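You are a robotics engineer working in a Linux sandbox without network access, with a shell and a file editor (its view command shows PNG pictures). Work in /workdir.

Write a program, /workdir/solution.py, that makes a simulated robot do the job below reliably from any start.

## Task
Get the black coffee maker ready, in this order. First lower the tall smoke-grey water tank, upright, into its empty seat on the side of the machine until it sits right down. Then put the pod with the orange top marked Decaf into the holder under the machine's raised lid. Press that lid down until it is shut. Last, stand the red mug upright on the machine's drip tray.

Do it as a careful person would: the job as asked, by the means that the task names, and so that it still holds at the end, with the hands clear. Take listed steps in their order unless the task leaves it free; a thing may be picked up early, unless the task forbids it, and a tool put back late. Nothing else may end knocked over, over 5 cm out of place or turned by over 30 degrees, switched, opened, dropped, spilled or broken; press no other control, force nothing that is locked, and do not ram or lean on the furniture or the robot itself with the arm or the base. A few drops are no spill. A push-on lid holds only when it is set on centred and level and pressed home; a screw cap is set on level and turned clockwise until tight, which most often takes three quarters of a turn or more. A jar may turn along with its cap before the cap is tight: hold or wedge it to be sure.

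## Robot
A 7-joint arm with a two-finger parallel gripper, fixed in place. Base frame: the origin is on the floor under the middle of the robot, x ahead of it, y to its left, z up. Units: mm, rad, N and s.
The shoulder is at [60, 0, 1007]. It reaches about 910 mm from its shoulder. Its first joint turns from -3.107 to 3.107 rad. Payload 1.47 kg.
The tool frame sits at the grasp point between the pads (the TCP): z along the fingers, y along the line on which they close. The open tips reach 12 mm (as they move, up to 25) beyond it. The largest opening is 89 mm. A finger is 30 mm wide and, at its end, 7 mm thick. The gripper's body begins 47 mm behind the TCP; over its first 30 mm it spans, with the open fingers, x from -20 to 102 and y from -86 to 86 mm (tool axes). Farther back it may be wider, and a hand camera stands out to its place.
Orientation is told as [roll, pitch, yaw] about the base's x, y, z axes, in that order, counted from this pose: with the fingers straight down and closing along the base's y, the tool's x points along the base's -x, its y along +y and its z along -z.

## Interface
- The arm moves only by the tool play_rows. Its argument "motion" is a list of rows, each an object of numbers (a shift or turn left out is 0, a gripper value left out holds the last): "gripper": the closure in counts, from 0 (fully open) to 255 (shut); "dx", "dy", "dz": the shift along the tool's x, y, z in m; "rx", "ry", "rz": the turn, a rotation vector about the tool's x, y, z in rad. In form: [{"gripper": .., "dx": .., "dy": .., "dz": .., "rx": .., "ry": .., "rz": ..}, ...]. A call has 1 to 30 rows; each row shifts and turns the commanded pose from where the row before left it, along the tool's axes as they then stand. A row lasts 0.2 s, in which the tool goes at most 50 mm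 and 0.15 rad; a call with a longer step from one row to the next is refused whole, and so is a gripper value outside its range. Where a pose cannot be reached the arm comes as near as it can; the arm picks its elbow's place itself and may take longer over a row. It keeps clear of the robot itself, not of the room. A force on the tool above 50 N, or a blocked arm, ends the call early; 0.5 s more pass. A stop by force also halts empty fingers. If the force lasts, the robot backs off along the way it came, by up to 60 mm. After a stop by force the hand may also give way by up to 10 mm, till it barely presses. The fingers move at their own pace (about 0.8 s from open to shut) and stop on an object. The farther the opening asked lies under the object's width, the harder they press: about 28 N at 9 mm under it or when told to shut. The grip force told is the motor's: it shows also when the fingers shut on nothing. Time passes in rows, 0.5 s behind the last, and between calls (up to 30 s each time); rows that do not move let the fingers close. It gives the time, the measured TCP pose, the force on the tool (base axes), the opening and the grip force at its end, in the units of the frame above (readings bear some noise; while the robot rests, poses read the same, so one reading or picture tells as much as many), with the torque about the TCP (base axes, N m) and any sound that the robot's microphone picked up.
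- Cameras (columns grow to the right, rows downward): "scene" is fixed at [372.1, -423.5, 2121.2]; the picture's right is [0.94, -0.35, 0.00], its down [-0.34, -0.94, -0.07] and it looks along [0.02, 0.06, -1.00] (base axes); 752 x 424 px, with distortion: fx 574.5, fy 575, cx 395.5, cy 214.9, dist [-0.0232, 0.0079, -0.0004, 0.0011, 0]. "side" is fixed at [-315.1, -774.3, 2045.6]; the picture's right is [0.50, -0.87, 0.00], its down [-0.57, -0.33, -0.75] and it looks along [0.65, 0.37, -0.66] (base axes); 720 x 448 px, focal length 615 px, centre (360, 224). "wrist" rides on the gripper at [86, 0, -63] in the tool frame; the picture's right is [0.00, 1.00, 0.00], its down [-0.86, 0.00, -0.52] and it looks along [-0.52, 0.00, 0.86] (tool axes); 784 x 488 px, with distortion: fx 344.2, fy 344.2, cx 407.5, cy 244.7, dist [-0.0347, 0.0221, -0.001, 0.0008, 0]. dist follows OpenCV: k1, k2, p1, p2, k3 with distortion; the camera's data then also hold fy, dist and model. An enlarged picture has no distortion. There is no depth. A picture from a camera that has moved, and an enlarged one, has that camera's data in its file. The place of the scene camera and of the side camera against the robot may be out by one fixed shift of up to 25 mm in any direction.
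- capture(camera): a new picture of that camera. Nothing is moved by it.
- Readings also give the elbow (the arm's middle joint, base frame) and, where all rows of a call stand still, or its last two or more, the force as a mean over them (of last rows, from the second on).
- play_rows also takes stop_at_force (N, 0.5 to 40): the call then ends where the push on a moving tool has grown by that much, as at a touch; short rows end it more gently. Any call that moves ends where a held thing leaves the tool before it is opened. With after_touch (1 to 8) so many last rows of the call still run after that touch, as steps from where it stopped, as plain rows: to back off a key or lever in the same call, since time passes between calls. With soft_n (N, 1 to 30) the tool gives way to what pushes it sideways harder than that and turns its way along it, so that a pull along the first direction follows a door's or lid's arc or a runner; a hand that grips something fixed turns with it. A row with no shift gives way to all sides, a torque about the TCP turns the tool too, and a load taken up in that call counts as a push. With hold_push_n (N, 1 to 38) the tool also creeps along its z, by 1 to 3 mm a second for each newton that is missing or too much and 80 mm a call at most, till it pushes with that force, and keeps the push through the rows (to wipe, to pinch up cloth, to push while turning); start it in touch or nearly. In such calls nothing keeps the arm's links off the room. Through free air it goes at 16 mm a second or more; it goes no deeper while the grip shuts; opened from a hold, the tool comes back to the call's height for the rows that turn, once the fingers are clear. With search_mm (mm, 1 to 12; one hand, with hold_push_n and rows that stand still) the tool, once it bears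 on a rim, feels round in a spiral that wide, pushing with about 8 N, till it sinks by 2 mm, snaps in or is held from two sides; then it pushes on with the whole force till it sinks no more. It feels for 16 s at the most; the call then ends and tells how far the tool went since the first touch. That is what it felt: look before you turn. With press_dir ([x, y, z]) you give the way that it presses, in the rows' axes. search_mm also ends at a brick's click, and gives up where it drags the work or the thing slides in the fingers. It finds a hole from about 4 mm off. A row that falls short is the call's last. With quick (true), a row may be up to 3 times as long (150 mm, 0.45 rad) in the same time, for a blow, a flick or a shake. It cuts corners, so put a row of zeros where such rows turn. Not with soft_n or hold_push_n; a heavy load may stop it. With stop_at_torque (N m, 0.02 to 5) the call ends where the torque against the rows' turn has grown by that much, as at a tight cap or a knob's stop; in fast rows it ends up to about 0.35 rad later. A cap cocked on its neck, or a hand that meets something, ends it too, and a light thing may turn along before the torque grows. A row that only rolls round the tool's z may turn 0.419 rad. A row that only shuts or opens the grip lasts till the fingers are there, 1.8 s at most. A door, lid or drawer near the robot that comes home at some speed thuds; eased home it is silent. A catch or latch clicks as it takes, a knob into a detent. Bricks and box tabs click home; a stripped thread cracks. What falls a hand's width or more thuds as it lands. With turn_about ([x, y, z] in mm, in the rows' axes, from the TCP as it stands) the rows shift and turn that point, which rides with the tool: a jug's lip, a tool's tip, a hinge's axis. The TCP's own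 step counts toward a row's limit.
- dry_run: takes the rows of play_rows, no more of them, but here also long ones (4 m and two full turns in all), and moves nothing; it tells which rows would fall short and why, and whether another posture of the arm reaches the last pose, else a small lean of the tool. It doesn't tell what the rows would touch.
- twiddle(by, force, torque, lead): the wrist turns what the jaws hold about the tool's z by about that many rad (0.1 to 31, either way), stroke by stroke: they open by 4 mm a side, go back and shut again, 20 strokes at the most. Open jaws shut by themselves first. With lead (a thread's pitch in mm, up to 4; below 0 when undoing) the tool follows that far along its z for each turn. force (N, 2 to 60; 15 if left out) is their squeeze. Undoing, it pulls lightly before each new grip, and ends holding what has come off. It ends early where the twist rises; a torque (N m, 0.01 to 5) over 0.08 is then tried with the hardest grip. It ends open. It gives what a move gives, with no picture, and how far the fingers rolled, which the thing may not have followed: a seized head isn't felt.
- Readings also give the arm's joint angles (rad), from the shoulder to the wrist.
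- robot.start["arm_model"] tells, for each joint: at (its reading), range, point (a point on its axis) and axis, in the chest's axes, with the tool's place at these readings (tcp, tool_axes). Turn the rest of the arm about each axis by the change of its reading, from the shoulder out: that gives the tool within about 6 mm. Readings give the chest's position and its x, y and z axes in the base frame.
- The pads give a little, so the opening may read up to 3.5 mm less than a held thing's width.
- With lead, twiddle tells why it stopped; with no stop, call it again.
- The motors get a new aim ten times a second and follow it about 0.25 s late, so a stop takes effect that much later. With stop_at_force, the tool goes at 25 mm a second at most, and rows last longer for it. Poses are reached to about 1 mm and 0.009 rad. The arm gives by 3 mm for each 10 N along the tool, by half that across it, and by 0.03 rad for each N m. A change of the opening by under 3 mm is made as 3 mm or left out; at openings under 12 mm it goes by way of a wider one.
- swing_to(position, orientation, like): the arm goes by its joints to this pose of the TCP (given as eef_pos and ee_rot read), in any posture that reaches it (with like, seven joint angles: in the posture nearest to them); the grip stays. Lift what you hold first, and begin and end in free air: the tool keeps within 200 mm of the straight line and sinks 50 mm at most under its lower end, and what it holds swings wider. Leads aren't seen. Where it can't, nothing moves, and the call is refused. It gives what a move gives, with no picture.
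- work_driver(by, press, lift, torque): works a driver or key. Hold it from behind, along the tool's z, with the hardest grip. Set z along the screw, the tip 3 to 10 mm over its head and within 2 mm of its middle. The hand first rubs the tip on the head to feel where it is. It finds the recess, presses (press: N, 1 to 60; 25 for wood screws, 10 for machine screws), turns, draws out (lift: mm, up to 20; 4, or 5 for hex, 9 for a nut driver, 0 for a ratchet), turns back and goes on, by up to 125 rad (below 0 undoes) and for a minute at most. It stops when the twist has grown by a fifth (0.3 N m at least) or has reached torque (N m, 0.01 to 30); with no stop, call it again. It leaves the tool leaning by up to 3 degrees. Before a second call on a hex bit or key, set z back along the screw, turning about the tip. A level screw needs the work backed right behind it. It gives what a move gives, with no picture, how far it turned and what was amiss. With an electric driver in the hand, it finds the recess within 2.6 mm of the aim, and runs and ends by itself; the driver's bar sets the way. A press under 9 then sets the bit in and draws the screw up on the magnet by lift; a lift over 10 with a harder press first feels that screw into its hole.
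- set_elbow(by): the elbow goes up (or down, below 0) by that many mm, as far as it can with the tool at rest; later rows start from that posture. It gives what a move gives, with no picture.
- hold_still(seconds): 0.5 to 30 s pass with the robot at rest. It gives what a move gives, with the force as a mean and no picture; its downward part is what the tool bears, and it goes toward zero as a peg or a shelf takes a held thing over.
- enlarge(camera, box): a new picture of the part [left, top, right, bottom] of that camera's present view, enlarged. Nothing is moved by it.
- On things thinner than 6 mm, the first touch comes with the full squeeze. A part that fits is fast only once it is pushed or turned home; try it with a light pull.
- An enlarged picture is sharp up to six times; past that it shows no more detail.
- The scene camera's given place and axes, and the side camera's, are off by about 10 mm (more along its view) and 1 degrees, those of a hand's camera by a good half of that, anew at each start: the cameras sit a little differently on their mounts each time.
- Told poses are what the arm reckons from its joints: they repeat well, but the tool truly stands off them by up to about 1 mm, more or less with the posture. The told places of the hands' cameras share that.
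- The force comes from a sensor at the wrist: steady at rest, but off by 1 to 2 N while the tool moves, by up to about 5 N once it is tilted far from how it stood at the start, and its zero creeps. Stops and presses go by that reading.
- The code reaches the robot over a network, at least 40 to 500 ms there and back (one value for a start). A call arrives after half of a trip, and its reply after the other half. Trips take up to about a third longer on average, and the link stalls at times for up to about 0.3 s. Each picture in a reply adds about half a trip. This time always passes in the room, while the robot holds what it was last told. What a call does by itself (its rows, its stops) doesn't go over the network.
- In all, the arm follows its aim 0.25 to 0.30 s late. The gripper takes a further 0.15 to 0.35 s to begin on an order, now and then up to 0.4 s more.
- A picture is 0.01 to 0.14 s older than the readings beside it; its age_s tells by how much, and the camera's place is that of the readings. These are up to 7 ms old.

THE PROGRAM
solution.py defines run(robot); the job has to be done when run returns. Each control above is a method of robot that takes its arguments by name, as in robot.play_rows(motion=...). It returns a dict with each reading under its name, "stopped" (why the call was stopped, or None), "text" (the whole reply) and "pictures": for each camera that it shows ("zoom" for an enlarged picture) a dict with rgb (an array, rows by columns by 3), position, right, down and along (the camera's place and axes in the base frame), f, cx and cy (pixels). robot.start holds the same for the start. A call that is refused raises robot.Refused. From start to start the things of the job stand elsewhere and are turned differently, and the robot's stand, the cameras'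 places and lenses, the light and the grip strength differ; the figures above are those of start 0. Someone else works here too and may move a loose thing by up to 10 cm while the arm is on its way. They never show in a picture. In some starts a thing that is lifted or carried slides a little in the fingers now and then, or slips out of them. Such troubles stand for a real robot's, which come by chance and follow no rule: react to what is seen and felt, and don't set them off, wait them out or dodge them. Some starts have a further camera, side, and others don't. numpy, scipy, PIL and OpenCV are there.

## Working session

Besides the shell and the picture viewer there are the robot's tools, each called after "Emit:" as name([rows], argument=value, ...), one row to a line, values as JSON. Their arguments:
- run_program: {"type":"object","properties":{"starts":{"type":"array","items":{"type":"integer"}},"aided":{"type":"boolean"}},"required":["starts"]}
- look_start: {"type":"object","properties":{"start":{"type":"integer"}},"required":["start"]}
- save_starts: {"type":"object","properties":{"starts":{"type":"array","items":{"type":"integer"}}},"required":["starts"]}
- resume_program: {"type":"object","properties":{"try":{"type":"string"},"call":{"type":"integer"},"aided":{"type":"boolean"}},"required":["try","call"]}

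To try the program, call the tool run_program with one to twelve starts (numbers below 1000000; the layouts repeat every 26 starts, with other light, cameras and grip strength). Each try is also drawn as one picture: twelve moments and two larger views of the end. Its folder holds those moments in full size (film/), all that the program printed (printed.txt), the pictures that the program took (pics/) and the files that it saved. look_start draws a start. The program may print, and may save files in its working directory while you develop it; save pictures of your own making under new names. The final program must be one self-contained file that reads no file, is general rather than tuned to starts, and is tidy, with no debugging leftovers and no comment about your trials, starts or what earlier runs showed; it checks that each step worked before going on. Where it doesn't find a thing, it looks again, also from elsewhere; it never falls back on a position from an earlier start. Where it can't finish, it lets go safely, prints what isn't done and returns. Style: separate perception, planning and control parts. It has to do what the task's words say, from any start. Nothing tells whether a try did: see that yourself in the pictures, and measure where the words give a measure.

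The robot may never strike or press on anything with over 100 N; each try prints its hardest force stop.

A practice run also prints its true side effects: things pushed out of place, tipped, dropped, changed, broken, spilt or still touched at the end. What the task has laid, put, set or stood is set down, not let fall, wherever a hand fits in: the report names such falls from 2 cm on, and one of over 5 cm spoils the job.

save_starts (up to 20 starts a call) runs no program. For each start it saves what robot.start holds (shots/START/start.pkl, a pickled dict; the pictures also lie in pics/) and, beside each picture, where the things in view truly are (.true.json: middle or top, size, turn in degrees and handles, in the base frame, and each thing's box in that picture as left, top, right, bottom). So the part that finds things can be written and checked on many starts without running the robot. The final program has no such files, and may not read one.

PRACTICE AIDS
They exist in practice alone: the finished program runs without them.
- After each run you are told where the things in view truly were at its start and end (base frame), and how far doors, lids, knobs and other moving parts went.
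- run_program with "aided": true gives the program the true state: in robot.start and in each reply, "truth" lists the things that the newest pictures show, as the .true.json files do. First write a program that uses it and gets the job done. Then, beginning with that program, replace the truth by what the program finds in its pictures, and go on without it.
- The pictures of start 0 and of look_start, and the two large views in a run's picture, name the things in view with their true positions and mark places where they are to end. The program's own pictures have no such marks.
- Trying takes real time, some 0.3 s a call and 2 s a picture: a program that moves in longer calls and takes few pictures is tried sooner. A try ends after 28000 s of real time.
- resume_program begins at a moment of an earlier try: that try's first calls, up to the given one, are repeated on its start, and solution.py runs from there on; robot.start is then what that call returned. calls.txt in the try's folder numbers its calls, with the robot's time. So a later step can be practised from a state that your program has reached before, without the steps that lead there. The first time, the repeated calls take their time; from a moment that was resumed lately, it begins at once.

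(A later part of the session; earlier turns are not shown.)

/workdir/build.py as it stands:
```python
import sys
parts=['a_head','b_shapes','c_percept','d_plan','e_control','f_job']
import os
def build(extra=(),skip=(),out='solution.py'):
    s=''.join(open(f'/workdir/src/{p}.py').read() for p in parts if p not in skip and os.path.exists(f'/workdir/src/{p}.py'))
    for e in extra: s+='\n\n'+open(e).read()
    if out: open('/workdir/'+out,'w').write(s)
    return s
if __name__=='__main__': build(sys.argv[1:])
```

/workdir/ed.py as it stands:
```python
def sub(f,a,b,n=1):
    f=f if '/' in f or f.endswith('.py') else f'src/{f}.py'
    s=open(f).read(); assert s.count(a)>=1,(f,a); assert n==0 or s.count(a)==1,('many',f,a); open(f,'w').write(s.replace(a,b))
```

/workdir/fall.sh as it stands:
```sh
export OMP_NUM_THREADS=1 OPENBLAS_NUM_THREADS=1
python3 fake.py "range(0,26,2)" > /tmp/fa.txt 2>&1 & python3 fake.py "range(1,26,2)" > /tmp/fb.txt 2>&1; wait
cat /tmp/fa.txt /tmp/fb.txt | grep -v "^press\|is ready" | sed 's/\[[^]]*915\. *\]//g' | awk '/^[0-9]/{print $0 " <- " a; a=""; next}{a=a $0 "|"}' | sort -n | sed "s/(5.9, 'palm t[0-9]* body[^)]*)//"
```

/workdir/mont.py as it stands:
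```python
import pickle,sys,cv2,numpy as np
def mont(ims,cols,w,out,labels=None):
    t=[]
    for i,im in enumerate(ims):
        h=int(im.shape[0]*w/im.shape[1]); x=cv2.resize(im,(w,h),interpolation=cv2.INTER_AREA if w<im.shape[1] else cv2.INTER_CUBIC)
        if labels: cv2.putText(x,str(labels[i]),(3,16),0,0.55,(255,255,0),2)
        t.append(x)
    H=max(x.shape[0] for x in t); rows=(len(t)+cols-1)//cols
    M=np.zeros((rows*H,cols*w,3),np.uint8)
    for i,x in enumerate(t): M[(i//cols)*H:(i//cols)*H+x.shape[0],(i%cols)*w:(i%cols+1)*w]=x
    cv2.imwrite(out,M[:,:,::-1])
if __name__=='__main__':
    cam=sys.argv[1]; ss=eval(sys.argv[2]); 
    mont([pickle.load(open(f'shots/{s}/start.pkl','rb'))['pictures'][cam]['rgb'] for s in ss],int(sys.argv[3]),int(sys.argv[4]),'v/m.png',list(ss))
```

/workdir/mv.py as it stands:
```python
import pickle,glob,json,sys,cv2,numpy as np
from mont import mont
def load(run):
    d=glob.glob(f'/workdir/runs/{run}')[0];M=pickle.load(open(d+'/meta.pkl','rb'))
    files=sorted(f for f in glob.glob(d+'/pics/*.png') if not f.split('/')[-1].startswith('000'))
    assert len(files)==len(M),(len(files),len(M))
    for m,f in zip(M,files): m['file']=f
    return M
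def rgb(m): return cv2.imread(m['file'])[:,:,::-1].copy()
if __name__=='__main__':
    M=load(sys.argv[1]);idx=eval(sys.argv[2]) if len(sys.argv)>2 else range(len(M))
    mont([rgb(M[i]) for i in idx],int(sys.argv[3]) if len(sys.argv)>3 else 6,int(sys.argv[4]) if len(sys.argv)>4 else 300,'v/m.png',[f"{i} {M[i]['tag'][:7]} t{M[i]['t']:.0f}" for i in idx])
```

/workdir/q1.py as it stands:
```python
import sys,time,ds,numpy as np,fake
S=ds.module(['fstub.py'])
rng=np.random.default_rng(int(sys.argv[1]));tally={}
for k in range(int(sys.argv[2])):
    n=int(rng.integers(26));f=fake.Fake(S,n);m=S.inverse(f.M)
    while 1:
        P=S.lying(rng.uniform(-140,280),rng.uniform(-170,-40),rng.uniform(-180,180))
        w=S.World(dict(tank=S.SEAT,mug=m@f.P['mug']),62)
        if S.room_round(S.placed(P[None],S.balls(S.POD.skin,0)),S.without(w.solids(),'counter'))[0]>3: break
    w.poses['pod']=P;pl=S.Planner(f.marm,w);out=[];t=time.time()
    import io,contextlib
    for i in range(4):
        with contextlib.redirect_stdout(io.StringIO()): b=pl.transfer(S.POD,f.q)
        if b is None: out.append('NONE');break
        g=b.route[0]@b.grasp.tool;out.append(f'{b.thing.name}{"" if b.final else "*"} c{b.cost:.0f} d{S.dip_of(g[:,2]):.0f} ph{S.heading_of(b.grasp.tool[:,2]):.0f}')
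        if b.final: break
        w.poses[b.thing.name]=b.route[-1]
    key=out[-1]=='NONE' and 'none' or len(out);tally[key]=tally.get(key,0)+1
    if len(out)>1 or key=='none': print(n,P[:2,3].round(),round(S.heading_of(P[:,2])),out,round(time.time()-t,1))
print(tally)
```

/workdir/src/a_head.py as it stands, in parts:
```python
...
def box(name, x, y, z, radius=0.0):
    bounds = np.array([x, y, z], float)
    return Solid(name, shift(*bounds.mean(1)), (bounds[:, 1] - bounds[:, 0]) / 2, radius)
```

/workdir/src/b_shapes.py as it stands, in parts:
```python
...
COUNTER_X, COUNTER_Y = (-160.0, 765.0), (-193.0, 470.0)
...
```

Emit:
run_program(starts=[65,70], aided=true)

```text
start 65: the program ran to its end; ended at 212 s after 144 calls; force stops 0; side effects: none; picture: runs/028_start65/film.png
truly, at the start (base frame, mm): water tank middle [270.0, 440.0, 1040.0], turned 0.0 degrees; water tank seat top [262.0, 672.0, 935.0], turned 0.0 degrees; coffee pod middle [645.0, 350.0, 936.0], turned 22.0 degrees; pod holder top [380.0, 515.0, 1130.0], turned 0.0 degrees; pod lid middle [380.0, 537.0, 1240.0], turned to 61.9 degrees (shut 0.0, open 75.0); mug middle [662.0, 468.0, 963.0], turned 7.0 degrees; drip tray top [380.0, 515.0, 935.0], turned 0.0 degrees
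truly, at the end (base frame, mm): water tank middle [263.0, 673.0, 1060.0], turned 0.0 degrees; coffee pod middle [381.0, 514.0, 1151.0], turned 19.0 degrees; pod holder top [380.0, 515.0, 1130.0], turned 0.0 degrees; pod lid middle [380.0, 511.0, 1189.0], turned to -0.0 degrees (shut 0.0, open 75.0); mug middle [396.0, 511.0, 983.0], turned 25.0 degrees; drip tray top [380.0, 515.0, 935.0], turned 0.0 degrees; pod coffee maker middle [341.0, 605.0, 1062.0], turned 0.0 degrees; small cup button middle [345.0, 655.0, 1212.0], slid to -0.0 (shut 0.0, open 2.0); large cup button middle [415.0, 655.0, 1212.0], slid to -0.0 (shut 0.0, open 2.0); coffee drawer middle [458.0, 597.0, 779.0], slid to 0.0 (shut 0.0, open 444.0); coffee maker power button middle [380.0, 715.0, 1212.0], slid to -0.0 (shut 0.0, open 2.0); coffee pod middle [637.0, 624.0, 940.0], turned 90.0 degrees; coffee pod box middle [587.0, 675.0, 1035.0], turned 90.0 degrees; coffee pod middle [583.0, 675.0, 940.0], turned -110.0 degrees; coffee pod middle [637.0, 675.0, 940.0], turned 130.0 degrees; coffee pod middle [583.0, 726.0, 940.0], turned -70.0 degrees
truly, parts that move: pod lid turns from 0 (shut) to 75 (open) degrees: 61.9 at the start, -0 to 61.9 on the way, -0 at the end; large cup button slides from 0 (shut) to 2 (open) mm: -0 at the start, -0 to -0 on the way, -0 at the end; small cup button slides from 0 (shut) to 2 (open) mm: -0 at the start, -0 to -0 on the way, -0 at the end; coffee maker power button slides from 0 (shut) to 2 (open) mm: -0 at the start, -0 to -0 on the way, -0 at the end; disc tray slides from 0 (shut) to 135 (open) mm: 0 at the start, 0 to 0 on the way, 0 at the end; radio power button slides from 0 (shut) to 2 (open) mm: -0 at the start, -0 to -0 on the way, -0 at the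 end; disc play button slides from 0 (shut) to 2 (open) mm: -0 at the start, -0 to -0 on the way, -0 at the end; next track button slides from 0 (shut) to 2 (open) mm: -0 at the start, -0 to -0 on the way, -0 at the end
base error [ 0.5 -1.2] 0.02 t 22.8
tank:wall c8 h90 d40 [-110.1  -75.2  915. ]
  t50.7 pic14 slid tank [-0.1 -0.9 -5.6] 0.1 at [-122.9  156.8  962.3]
pod:top c9 h90 d18 [ 265.1 -164.4  915. ]
mug:body c6 h68 d8 [264.2 -48.8 915. ]
  t193.4 pic38 slid mug [ 0.5 -3.2 -1.9] 1.0 at [   0.3 -138.1  922.9]
The coffee maker is ready.

start 70: the program ran to its end; ended at 261 s after 168 calls; force stops 0; side effects: none; picture: runs/028_start70/film.png
truly, at the start (base frame, mm): water tank middle [337.0, 339.0, 1040.0], turned 84.0 degrees; water tank seat top [312.0, 622.0, 935.0], turned 0.0 degrees; coffee pod middle [713.0, 325.0, 936.0], turned 151.0 degrees; pod holder top [430.0, 465.0, 1130.0], turned 0.0 degrees; pod lid middle [430.0, 487.0, 1240.0], turned to 61.9 degrees (shut 0.0, open 75.0); mug middle [642.0, 458.0, 963.0], turned 37.0 degrees; drip tray top [430.0, 465.0, 935.0], turned 0.0 degrees
truly, at the end (base frame, mm): water tank middle [311.0, 622.0, 1060.0], turned 180.0 degrees; water tank seat top [312.0, 622.0, 935.0], turned 0.0 degrees; coffee pod middle [430.0, 465.0, 1151.0], turned 165.0 degrees; pod holder top [430.0, 465.0, 1130.0], turned 0.0 degrees; pod lid middle [430.0, 461.0, 1189.0], turned to -0.0 degrees (shut 0.0, open 75.0); mug middle [443.0, 464.0, 983.0], turned 39.0 degrees; drip tray top [430.0, 465.0, 935.0], turned 0.0 degrees; pod coffee maker middle [391.0, 555.0, 1062.0], turned 0.0 degrees; small cup button middle [395.0, 605.0, 1212.0], slid to -0.0 (shut 0.0, open 2.0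); large cup button middle [465.0, 605.0, 1212.0], slid to -0.0 (shut 0.0, open 2.0); coffee drawer middle [508.0, 547.0, 779.0], slid to 0.0 (shut 0.0, open 444.0); coffee maker power button middle [430.0, 665.0, 1212.0], slid to -0.0 (shut 0.0, open 2.0); coffee pod middle [633.0, 625.0, 940.0], turned -110.0 degrees; coffee pod box middle [637.0, 625.0, 1035.0], turned 90.0 degrees; coffee pod middle [687.0, 625.0, 940.0], turned 130.0 degrees
truly, parts that move: pod lid turns from 0 (shut) to 75 (open) degrees: 61.9 at the start, -0 to 61.9 on the way, -0 at the end; large cup button slides from 0 (shut) to 2 (open) mm: -0 at the start, -0 to -0 on the way, -0 at the end; small cup button slides from 0 (shut) to 2 (open) mm: -0 at the start, -0 to -0 on the way, -0 at the end; coffee maker power button slides from 0 (shut) to 2 (open) mm: -0 at the start, -0 to -0 on the way, -0 at the end; radio power button slides from 0 (shut) to 2 (open) mm: -0 at the start, -0 to -0 on the way, -0 at the end; disc play button slides from 0 (shut) to 2 (open) mm: -0 at the start, -0 to -0 on the way, -0 at the end; disc tray slides from 0 (shut) to 135 (open) mm: 0 at the start, 0 to 0 on the way, 0 at the end; next track button slides from 0 (shut) to 2 (open) mm: -0 at the start, -0 to -0 on the way, -0 at the end
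  swing off [0.37, -1.03, 0.18, 2.38, 0.76, 0.78, -0.66] [1.8, -0.74, -0.31, 1.89, 2.33, -0.97, -2.54] None
base error [ 0.4 -0.6] 0.24 t 44.0
tank:wall c18 h-6 d40 [ -92.6 -126.1  915. ]
  t98.3 pic17 slid tank [ 0.9 -0.9 -4.5] 0.1 at [-119.3  156.4  965. ]
  t114.2 pic19 set_down tank error [ 7.6  1.9 -1.8] yaw 0 tilt 2.1 true 0
pod:top c9 h75 d18 [ 282.8 -138.7  915. ]
mug:body c5 h68 d8 [197.7 -17.3 915. ]
The coffee maker is ready.
```

```bash
cd /workdir && cat runs/027_start65/printed.txt | head; grep -n "" runs/027_start65/calls.txt | sed -n 70,100p | cut -c1-150
```

```text
base error [-0.1 -0.9] 0.08 t 22.6
tank:wall c8 h90 d40 [-110.1  -75.3  915. ]
pod:top c9 h90 d18 [ 265.6 -164.4  915. ]
  t 98.0 STOP stopped in row 15: the held thing left the tool; the commanded pose is now the measured one None [  58.2 -131.4  990.8] 9.6 [0.4 1.1 0.7]
The pod slipped out; looking again.
  t118.8 pic26 update pod None
  t123.0 pic27 update pod None
  t128.7 pic28 update pod None
  t140.4 pic29 update pod None
  t148.1 pic30 update pod None
70:70 104.4 s play_rows
71:71 107.6 s play_rows
72:72 107.7 s capture
73:73 108.2 s capture
74:74 110.3 s play_rows
75:75 111.7 s swing_to
76:76 113.0 s swing_to
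77:77 114.3 s swing_to
78:78 115.8 s swing_to
79:79 117.1 s swing_to
80:80 118.0 s play_rows
81:81 118.8 s play_rows
82:82 118.9 s capture
83:83 120.6 s play_rows
84:84 123.0 s play_rows
85:85 123.2 s capture
86:86 124.8 s play_rows
87:87 128.7 s play_rows
88:88 128.8 s capture
89:89 130.2 s play_rows
90:90 132.2 s swing_to
91:91 133.9 s swing_to
92:92 135.6 s swing_to
93:93 137.3 s swing_to
94:94 138.2 s play_rows
95:95 140.4 s play_rows
96:96 140.5 s capture
97:97 142.2 s play_rows
98:98 148.1 s play_rows
99:99 148.2 s capture
```

Emit:
resume_program(try="027_start65", call=73, aided=true)

```text
start 65: the program ran to its end; ended at 313 s after 141 calls; force stops 0; side effects: none; picture: runs/029_start65/film.png
truly, at the start (base frame, mm): water tank middle [270.0, 440.0, 1040.0], turned 0.0 degrees; water tank seat top [262.0, 672.0, 935.0], turned 0.0 degrees; coffee pod middle [645.0, 350.0, 936.0], turned 22.0 degrees; pod holder top [380.0, 515.0, 1130.0], turned 0.0 degrees; pod lid middle [380.0, 537.0, 1240.0], turned to 61.9 degrees (shut 0.0, open 75.0); mug middle [662.0, 468.0, 963.0], turned 7.0 degrees; drip tray top [380.0, 515.0, 935.0], turned 0.0 degrees
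truly, at the end (base frame, mm): water tank middle [262.0, 673.0, 1060.0], turned 0.0 degrees; coffee pod middle [380.0, 514.0, 1151.0], turned 48.0 degrees; pod holder top [380.0, 515.0, 1130.0], turned 0.0 degrees; pod lid middle [380.0, 511.0, 1189.0], turned to -0.0 degrees (shut 0.0, open 75.0); mug middle [396.0, 513.0, 983.0], turned 29.0 degrees; drip tray top [380.0, 515.0, 935.0], turned 0.0 degrees; pod coffee maker middle [341.0, 605.0, 1062.0], turned 0.0 degrees; small cup button middle [345.0, 655.0, 1212.0], slid to -0.0 (shut 0.0, open 2.0); large cup button middle [415.0, 655.0, 1212.0], slid to -0.0 (shut 0.0, open 2.0); coffee drawer middle [458.0, 597.0, 779.0], slid to 0.0 (shut 0.0, open 444.0); coffee maker power button middle [380.0, 715.0, 1212.0], slid to -0.0 (shut 0.0, open 2.0); coffee pod middle [637.0, 624.0, 940.0], turned 90.0 degrees; coffee pod box middle [587.0, 675.0, 1035.0], turned 90.0 degrees; coffee pod middle [583.0, 675.0, 940.0], turned -110.0 degrees; coffee pod middle [637.0, 675.0, 940.0], turned 130.0 degrees; coffee pod middle [583.0, 726.0, 940.0], turned -70.0 degrees
truly, parts that move: pod lid turns from 0 (shut) to 75 (open) degrees: 61.9 at the start, -0 to 61.9 on the way, -0 at the end; large cup button slides from 0 (shut) to 2 (open) mm: -0 at the start, -0 to -0 on the way, -0 at the end; small cup button slides from 0 (shut) to 2 (open) mm: -0 at the start, -0 to -0 on the way, -0 at the end; coffee maker power button slides from 0 (shut) to 2 (open) mm: -0 at the start, -0 to -0 on the way, -0 at the end; disc tray slides from 0 (shut) to 135 (open) mm: 0 at the start, 0 to 0 on the way, 0 at the end; disc play button slides from 0 (shut) to 2 (open) mm: -0 at the start, -0 to -0 on the way, -0 at the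 end; radio power button slides from 0 (shut) to 2 (open) mm: -0 at the start, -0 to -0 on the way, -0 at the end; next track button slides from 0 (shut) to 2 (open) mm: -0 at the start, -0 to -0 on the way, -0 at the end
  t132.8 pic5 update pod error [ 10.3 -20.   20.2] yaw -6 tilt 81.5 true 82
base error [-0.3 -0.5] 0.21 t 132.8
pod:*side c8 h118 d74 [ 109.3 -108.   932.7]
  t149.2 pic8 check_place pod error [ 11.7 -17.7  19.4] yaw -6 tilt 81.5 true 82
  t152.2 pic9 check_place pod error [ 11.8 -17.9  19.2] yaw -5 tilt 81.5 true 82
  t155.5 pic10 check_place pod error [ 11.  -17.9  19.3] yaw -7 tilt 81.5 true 82
  t158.7 pic11 in_hand pod error [ 11.5 -18.8  20.5] yaw -6 tilt 81.7 true 82
  t175.4 pic14 set_down pod None
The pod is not where it was let go; looking again.
pod:top c8 h90 d18 [  85.4 -135.6  915. ]
mug:body c6 h68 d8 [263.8 -47.8 915. ]
The coffee maker is ready.
```

```bash
cd /workdir && python3 mv.py 029_start65 "range(8,20)" 4 480; python3 - <<'E'
import mv,numpy as np
np.set_printoptions(precision=1,suppress=True)
M=mv.load('029_start65')
for i in range(10,18): print(i,M[i]['tag'],M[i]['t'],M[i]['T']['pod'][:3,3],M[i]['T']['pod_tilt'],(M[i]['base']@M[i]['tool'])[:3,3],M[i]['w'])
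E
```

```text
Traceback (most recent call last):
  File "/workdir/mv.py", line 11, in <module>
    M=load(sys.argv[1]);idx=eval(sys.argv[2]) if len(sys.argv)>2 else range(len(M))
  File "/workdir/mv.py", line 6, in load
    assert len(files)==len(M),(len(files),len(M))
           ^^^^^^^^^^^^^^^^^^
AssertionError: (43, 42)
Traceback (most recent call last):
  File "<stdin>", line 3, in <module>
  File "/workdir/mv.py", line 6, in load
    assert len(files)==len(M),(len(files),len(M))
           ^^^^^^^^^^^^^^^^^^
AssertionError: (43, 42)
```

View /workdir/v/m.png

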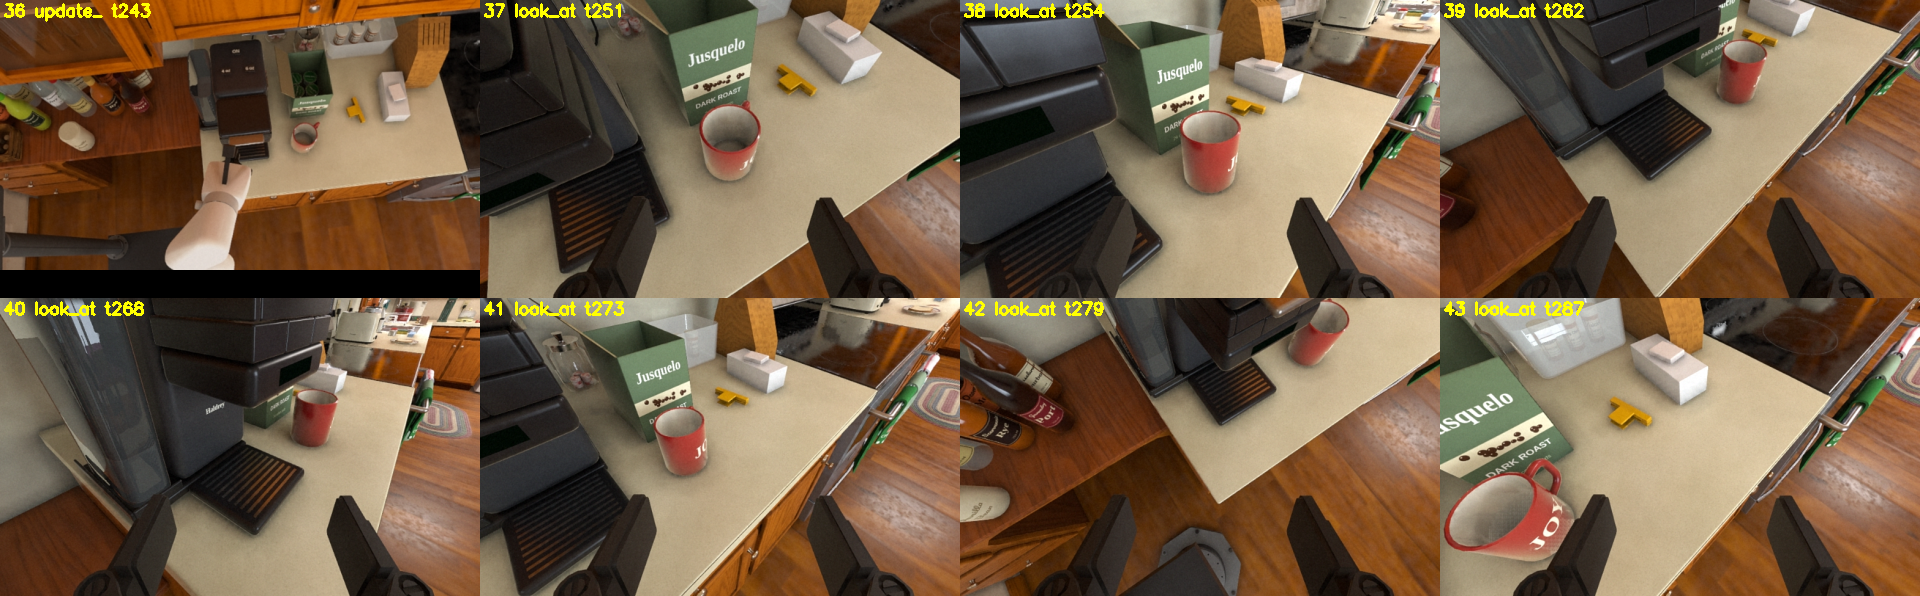

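```bash
cd /workdir && ls runs/029_start65/pics/*.png | head -6; sed -i 's/    assert len(files)==len(M),(len(files),len(M))/    files=files[len(files)-len(M):]/' mv.py; python3 mv.py 029_start65 "range(8,20)" 4 480; python3 - <<'E'
import mv,numpy as np
np.set_printoptions(precision=1,suppress=True)
M=mv.load('029_start65')
for i in range(10,18): print(i,M[i]['tag'],M[i]['t'],M[i]['T']['pod'][:3,3],M[i]['T']['pod_tilt'],(M[i]['base']@M[i]['tool'])[:3,3],M[i]['w'])
E
```

```text
runs/029_start65/pics/091_scene.png
runs/029_start65/pics/092_scene.png
runs/029_start65/pics/093_scene.png
runs/029_start65/pics/097_wrist.png
runs/029_start65/pics/100_wrist.png
runs/029_start65/pics/106_wrist.png
10 check_place 155.5 [ 99.  -88.  912.5] 82 [ 94.7 -76.5 949.3] 68.4
11 in_hand 158.7 [100.  -88.  920.5] 82 [ 93.9 -76.2 957.2] 46.8
12 in_hand 165.5 [  86.  -135.   938.5] 5 [  88.5 -150.7  976.8] 45.6
13 in_hand 170.9 [  86.  -135.   916.5] 5 [  88.4 -150.7  954.3] 45.6
14 set_down 175.4 [  85.  -136.   914.5] 0 [  88.4 -211.3  945.8] 68.0
15 update_from_above 175.4 [  85.  -136.   914.5] 0 [  88.4 -211.3  945.8] 68.0
16 update_from_above 177.5 [  85.  -136.   914.5] 0 [  88.7 -270.2  965.4] 68.0
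17 look_at 186.2 [  85.  -136.   914.5] 0 [  -0.8 -231.  1101.7] 88.8
```

View /workdir/v/m.png

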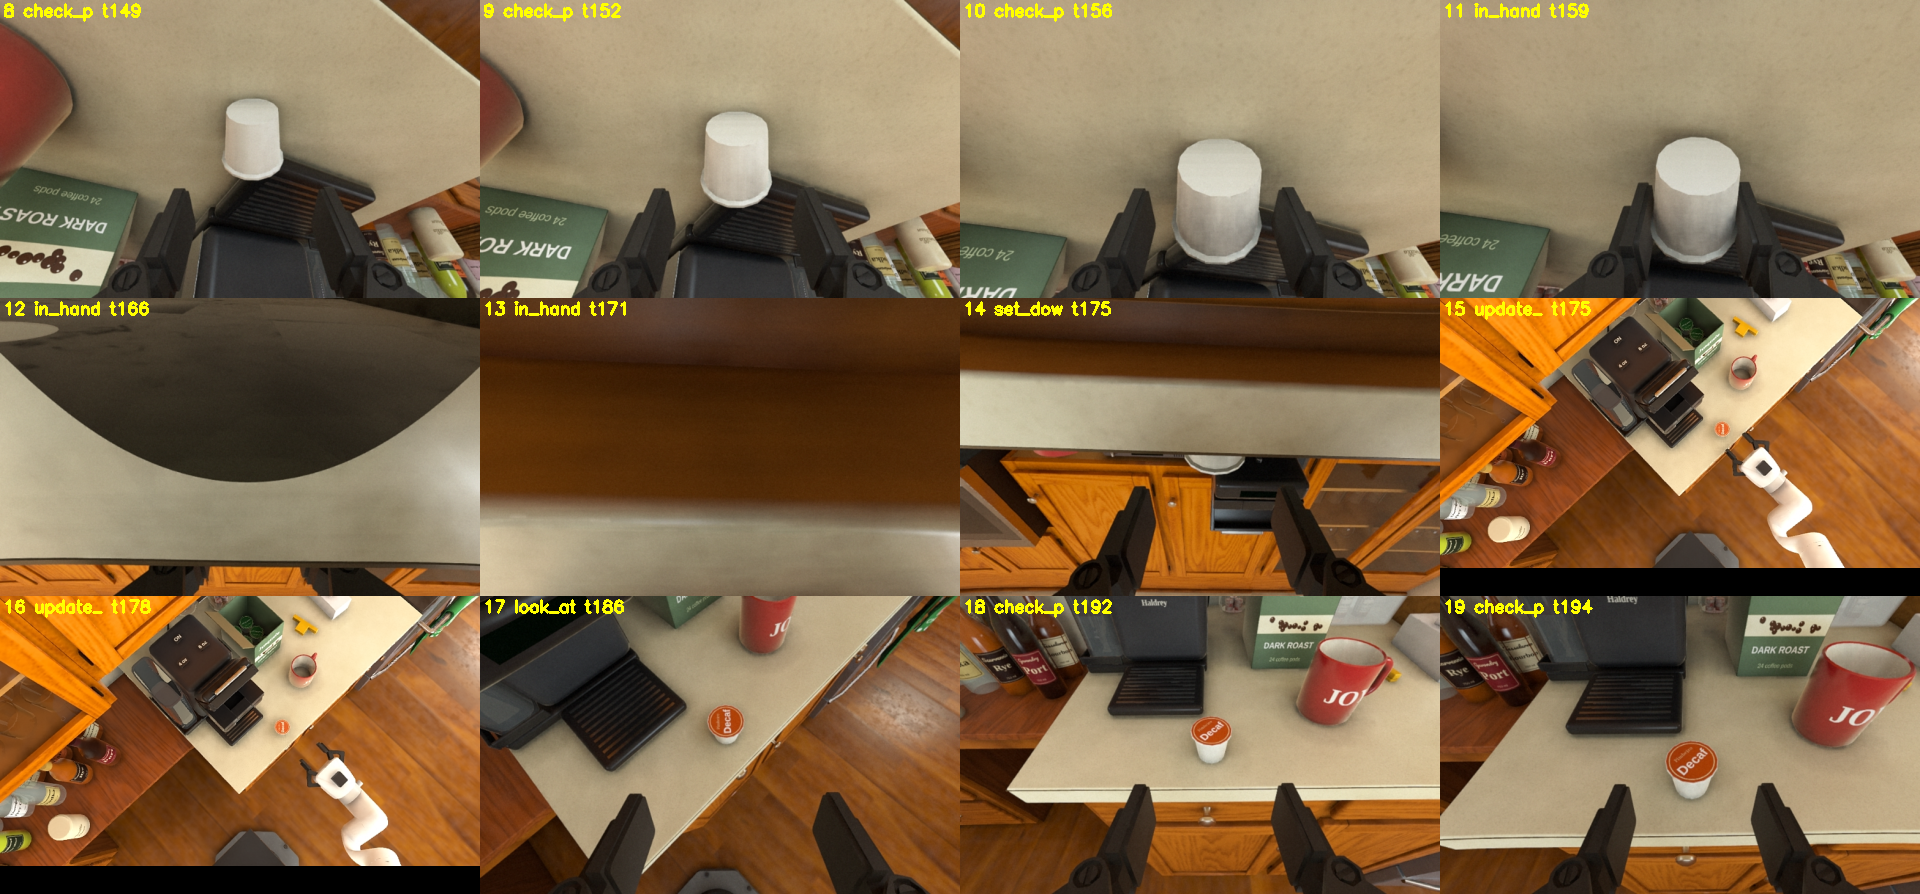

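```bash
cd /workdir && python3 -c "
from ed import sub
sub('b_shapes','''    box(\"stove\",''','''    box(\"drawers\", COUNTER_X, (-250, COUNTER_Y[0]), (0, 895)),
    box(\"stove\",''')"
export OMP_NUM_THREADS=1; (python3 q1.py 1 25 > /tmp/a.txt & python3 q1.py 2 25 > /tmp/b.txt; wait); cat /tmp/a.txt /tmp/b.txt | grep "mug\|NONE\|{"; bash fall.sh | cut -c1-200
```

```text
12 [ 280. -158.] 162 ['mug* c4 d8 ph0', 'mug* c5 d14 ph15', 'NONE'] 4.3
7 [ -88. -110.] 100 ['NONE'] 0.3
25 [ 243. -148.] -6 ['mug* c6 d45 ph135', 'pod* c21 d54 ph-90', 'pod c12 d86 ph-90'] 4.0
21 [ 193. -161.] 119 ['NONE'] 9.7
{'none': 3, 3: 2, 2: 9, 1: 10, 4: 1}
15 [ 89. -50.] -22 ['mug* c14 d45 ph-105', 'mug* c5 d45 ph-165', 'mug* c4 d20 ph180', 'mug* c4 d30 ph180'] 15.4
2 [  34. -121.] 43 ['NONE'] 0.1
{2: 8, 1: 12, 4: 2, 3: 2, 'none': 1}
0 (5.1, 'palm t66 body lid62 w22 [-150.  147. 1181.]') 88 164 swings 9 <- tank:wall c8 h90 d40|pod:top c11 h81 d18|mug:handle c5 h45 d30|
1 (5.1, 'palm t41 body lid62 w22 [-150.  147. 1181.]') 74 137 swings 1 <- tank:wall c8 h90 d40|pod:top c9 h89 d18|mug:body c6 h75 d8|
2 (5.1, 'palm t37 body lid62 w22 [-150.  147. 1181.]') 93 156 swings 2 <- tank:wall c9 h90 d40|pod:top c8 h82 d18|mug:*brim c8 h60 d12|mug:handle c4 h45 d30|
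3 (5.1, 'palm t37 body lid62 w22 [-150.  147. 1181.]') 72 131 swings 0 <- tank:wall c9 h90 d40|pod:top c8 h66 d18|mug:body c6 h79 d8|
4 (5.1, 'palm t44 body lid62 w22 [-150.  147. 1181.]') 94 166 swings 3 <- tank:wall c8 h90 d40|pod:top c8 h79 d18|mug:*bar c15 h3 d25|mug:handle c4 h45 d30|
5 (5.1, 'palm t129 mug lid0 w89 [  87. -140.  971.]') 90 163 swings 0 <- tank:wall c8 h90 d40|pod:top c8 h79 d18|mug:*body c4 h44 d14|mug:body c5 h75 d8|
6 (5.1, 'palm t54 body lid62 w22 [-151.  147. 1181.]') 80 151 swings 4 <- tank:wall c14 h1 d40|pod:top c9 h48 d18|mug:body c5 h67 d8|
7 (5.1, 'palm t55 body lid62 w22 [-150.  147. 1181.]') 84 156 swings 5 <- tank:wall c8 h90 d40|pod:top c8 h88 d18|mug:body c5 h79 d8|
8 (5.1, 'palm t53 body lid62 w22 [-150.  147. 1181.]') 80 146 swings 2 <- tank:wall c8 h90 d40|pod:top c9 h87 d18|mug:handle c5 h62 d30|
9 (5.1, 'palm t43 body lid62 w22 [-151.  147. 1181.]') 85 150 swings 9 <- tank:wall c14 h90 d40|pod:top c9 h109 d18|mug:handle c5 h80 d30|
10 (5.1, 'palm t46 body lid62 w22 [-150.  147. 1181.]') 76 140 swings 2 <- tank:wall c8 h90 d40|pod:top c8 h83 d18|mug:body c6 h46 d8|
11 (5.1, 'palm t55 body lid62 w22 [-150.  147. 1181.]') 100 177 swings 5 <- tank:wall c8 h90 d40|pod:top c8 h90 d18|mug:*brim c6 h78 d45|mug:handle c5 h60 d30|
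12 (5.1, 'palm t41 body lid62 w22 [-150.  147. 1181.]') 73 131 swings 0 <- tank:wall c8 h90 d40|pod:top c9 h80 d18|mug:body c9 h80 d8|
13 (5.1, 'palm t44 body lid62 w22 [-150.  147. 1181.]') 74 140 swings 0 <- tank:wall c8 h90 d40|pod:top c9 h82 d18|mug:body c6 h67 d8|
14 (5.1, 'palm t41 body lid62 w22 [-150.  147. 1181.]') 77 147 swings 2 <- tank:wall c8 h90 d40|pod:top c9 h95 d18|mug:body c6 h105 d8|
15 (5.1, 'palm t44 body lid62 w22 [-150.  147. 1181.]') 102 181 swings 6 <- tank:wall c8 h90 d40|pod:top c9 h64 d18|mug:*brim c8 h70 d45|mug:handle c6 h45 d30|
16 (5.1, 'palm t55 body lid62 w22 [-150.  147. 1181.]') 84 155 swings 5 <- tank:wall c8 h90 d40|pod:top c8 h88 d18|mug:handle c5 h85 d20|
17 (5.1, 'palm t62 body lid62 w22 [-151.  147. 1181.]') 115 203 swings 6 <- tank:wall c11 h-8 d40|pod:*top c5 h41 d65|pod:top c8 h90 d18|mug:*brim c5 h29 d45|mug:handle c5 h45 d30|
18 (5.1, 'palm t73 body lid62 w22 [-151.  147. 1181.]') 96 179 swings 16 <- tank:wall c20 h-6 d40|pod:top c9 h76 d18|mug:body c5 h67 d8|
19 (5.1, 'palm t44 body lid62 w22 [-150.  147. 1181.]') 90 163 swings 0 <- tank:wall c8 h90 d40|pod:top c8 h70 d18|mug:*brim c10 h29 d12|mug:handle c4 h45 d30|
20 (5.1, 'palm t48 body lid62 w22 [-150.  147. 1181.]') 81 145 swings 2 <- tank:wall c8 h90 d40|pod:top c8 h89 d18|mug:handle c5 h58 d30|
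21 (5.1, 'palm t41 body lid62 w22 [-150.  147. 1181.]') 73 139 swings 0 <- tank:wall c8 h90 d40|pod:top c9 h83 d18|mug:body c7 h100 d8|
22 (5.1, 'palm t43 body lid62 w22 [-150.  147. 1181.]') 74 137 swings 0 <- tank:wall c7 h90 d40|pod:top c8 h77 d18|mug:body c6 h69 d8|
23 (5.1, 'palm t37 body lid62 w22 [-150.  147. 1181.]') 107 184 swings 2 <- tank:wall c9 h90 d40|pod:top c13 h39 d12|mug:*brim c11 h43 d12|mug:*brim c6 h90 d45|mug:handle c4 h60 d30|
24 (5.1, 'palm t51 body lid62 w22 [-150.  147. 1181.]') 84 155 swings 5 <- tank:wall c8 h90 d40|pod:top c9 h83 d15|mug:body c6 h60 d8|
25 (5.1, 'palm t51 body lid62 w22 [-150.  147. 1181.]') 102 176 swings 6 <- tank:wall c8 h90 d40|pod:top c9 h91 d18|mug:*brim c5 h66 d45|mug:handle c5 h75 d20|
```

```bash
cd /workdir && python3 build.py dev.py && rm -rf src_bak3 && cp -r src src_bak3
```

```text
(no output)
```

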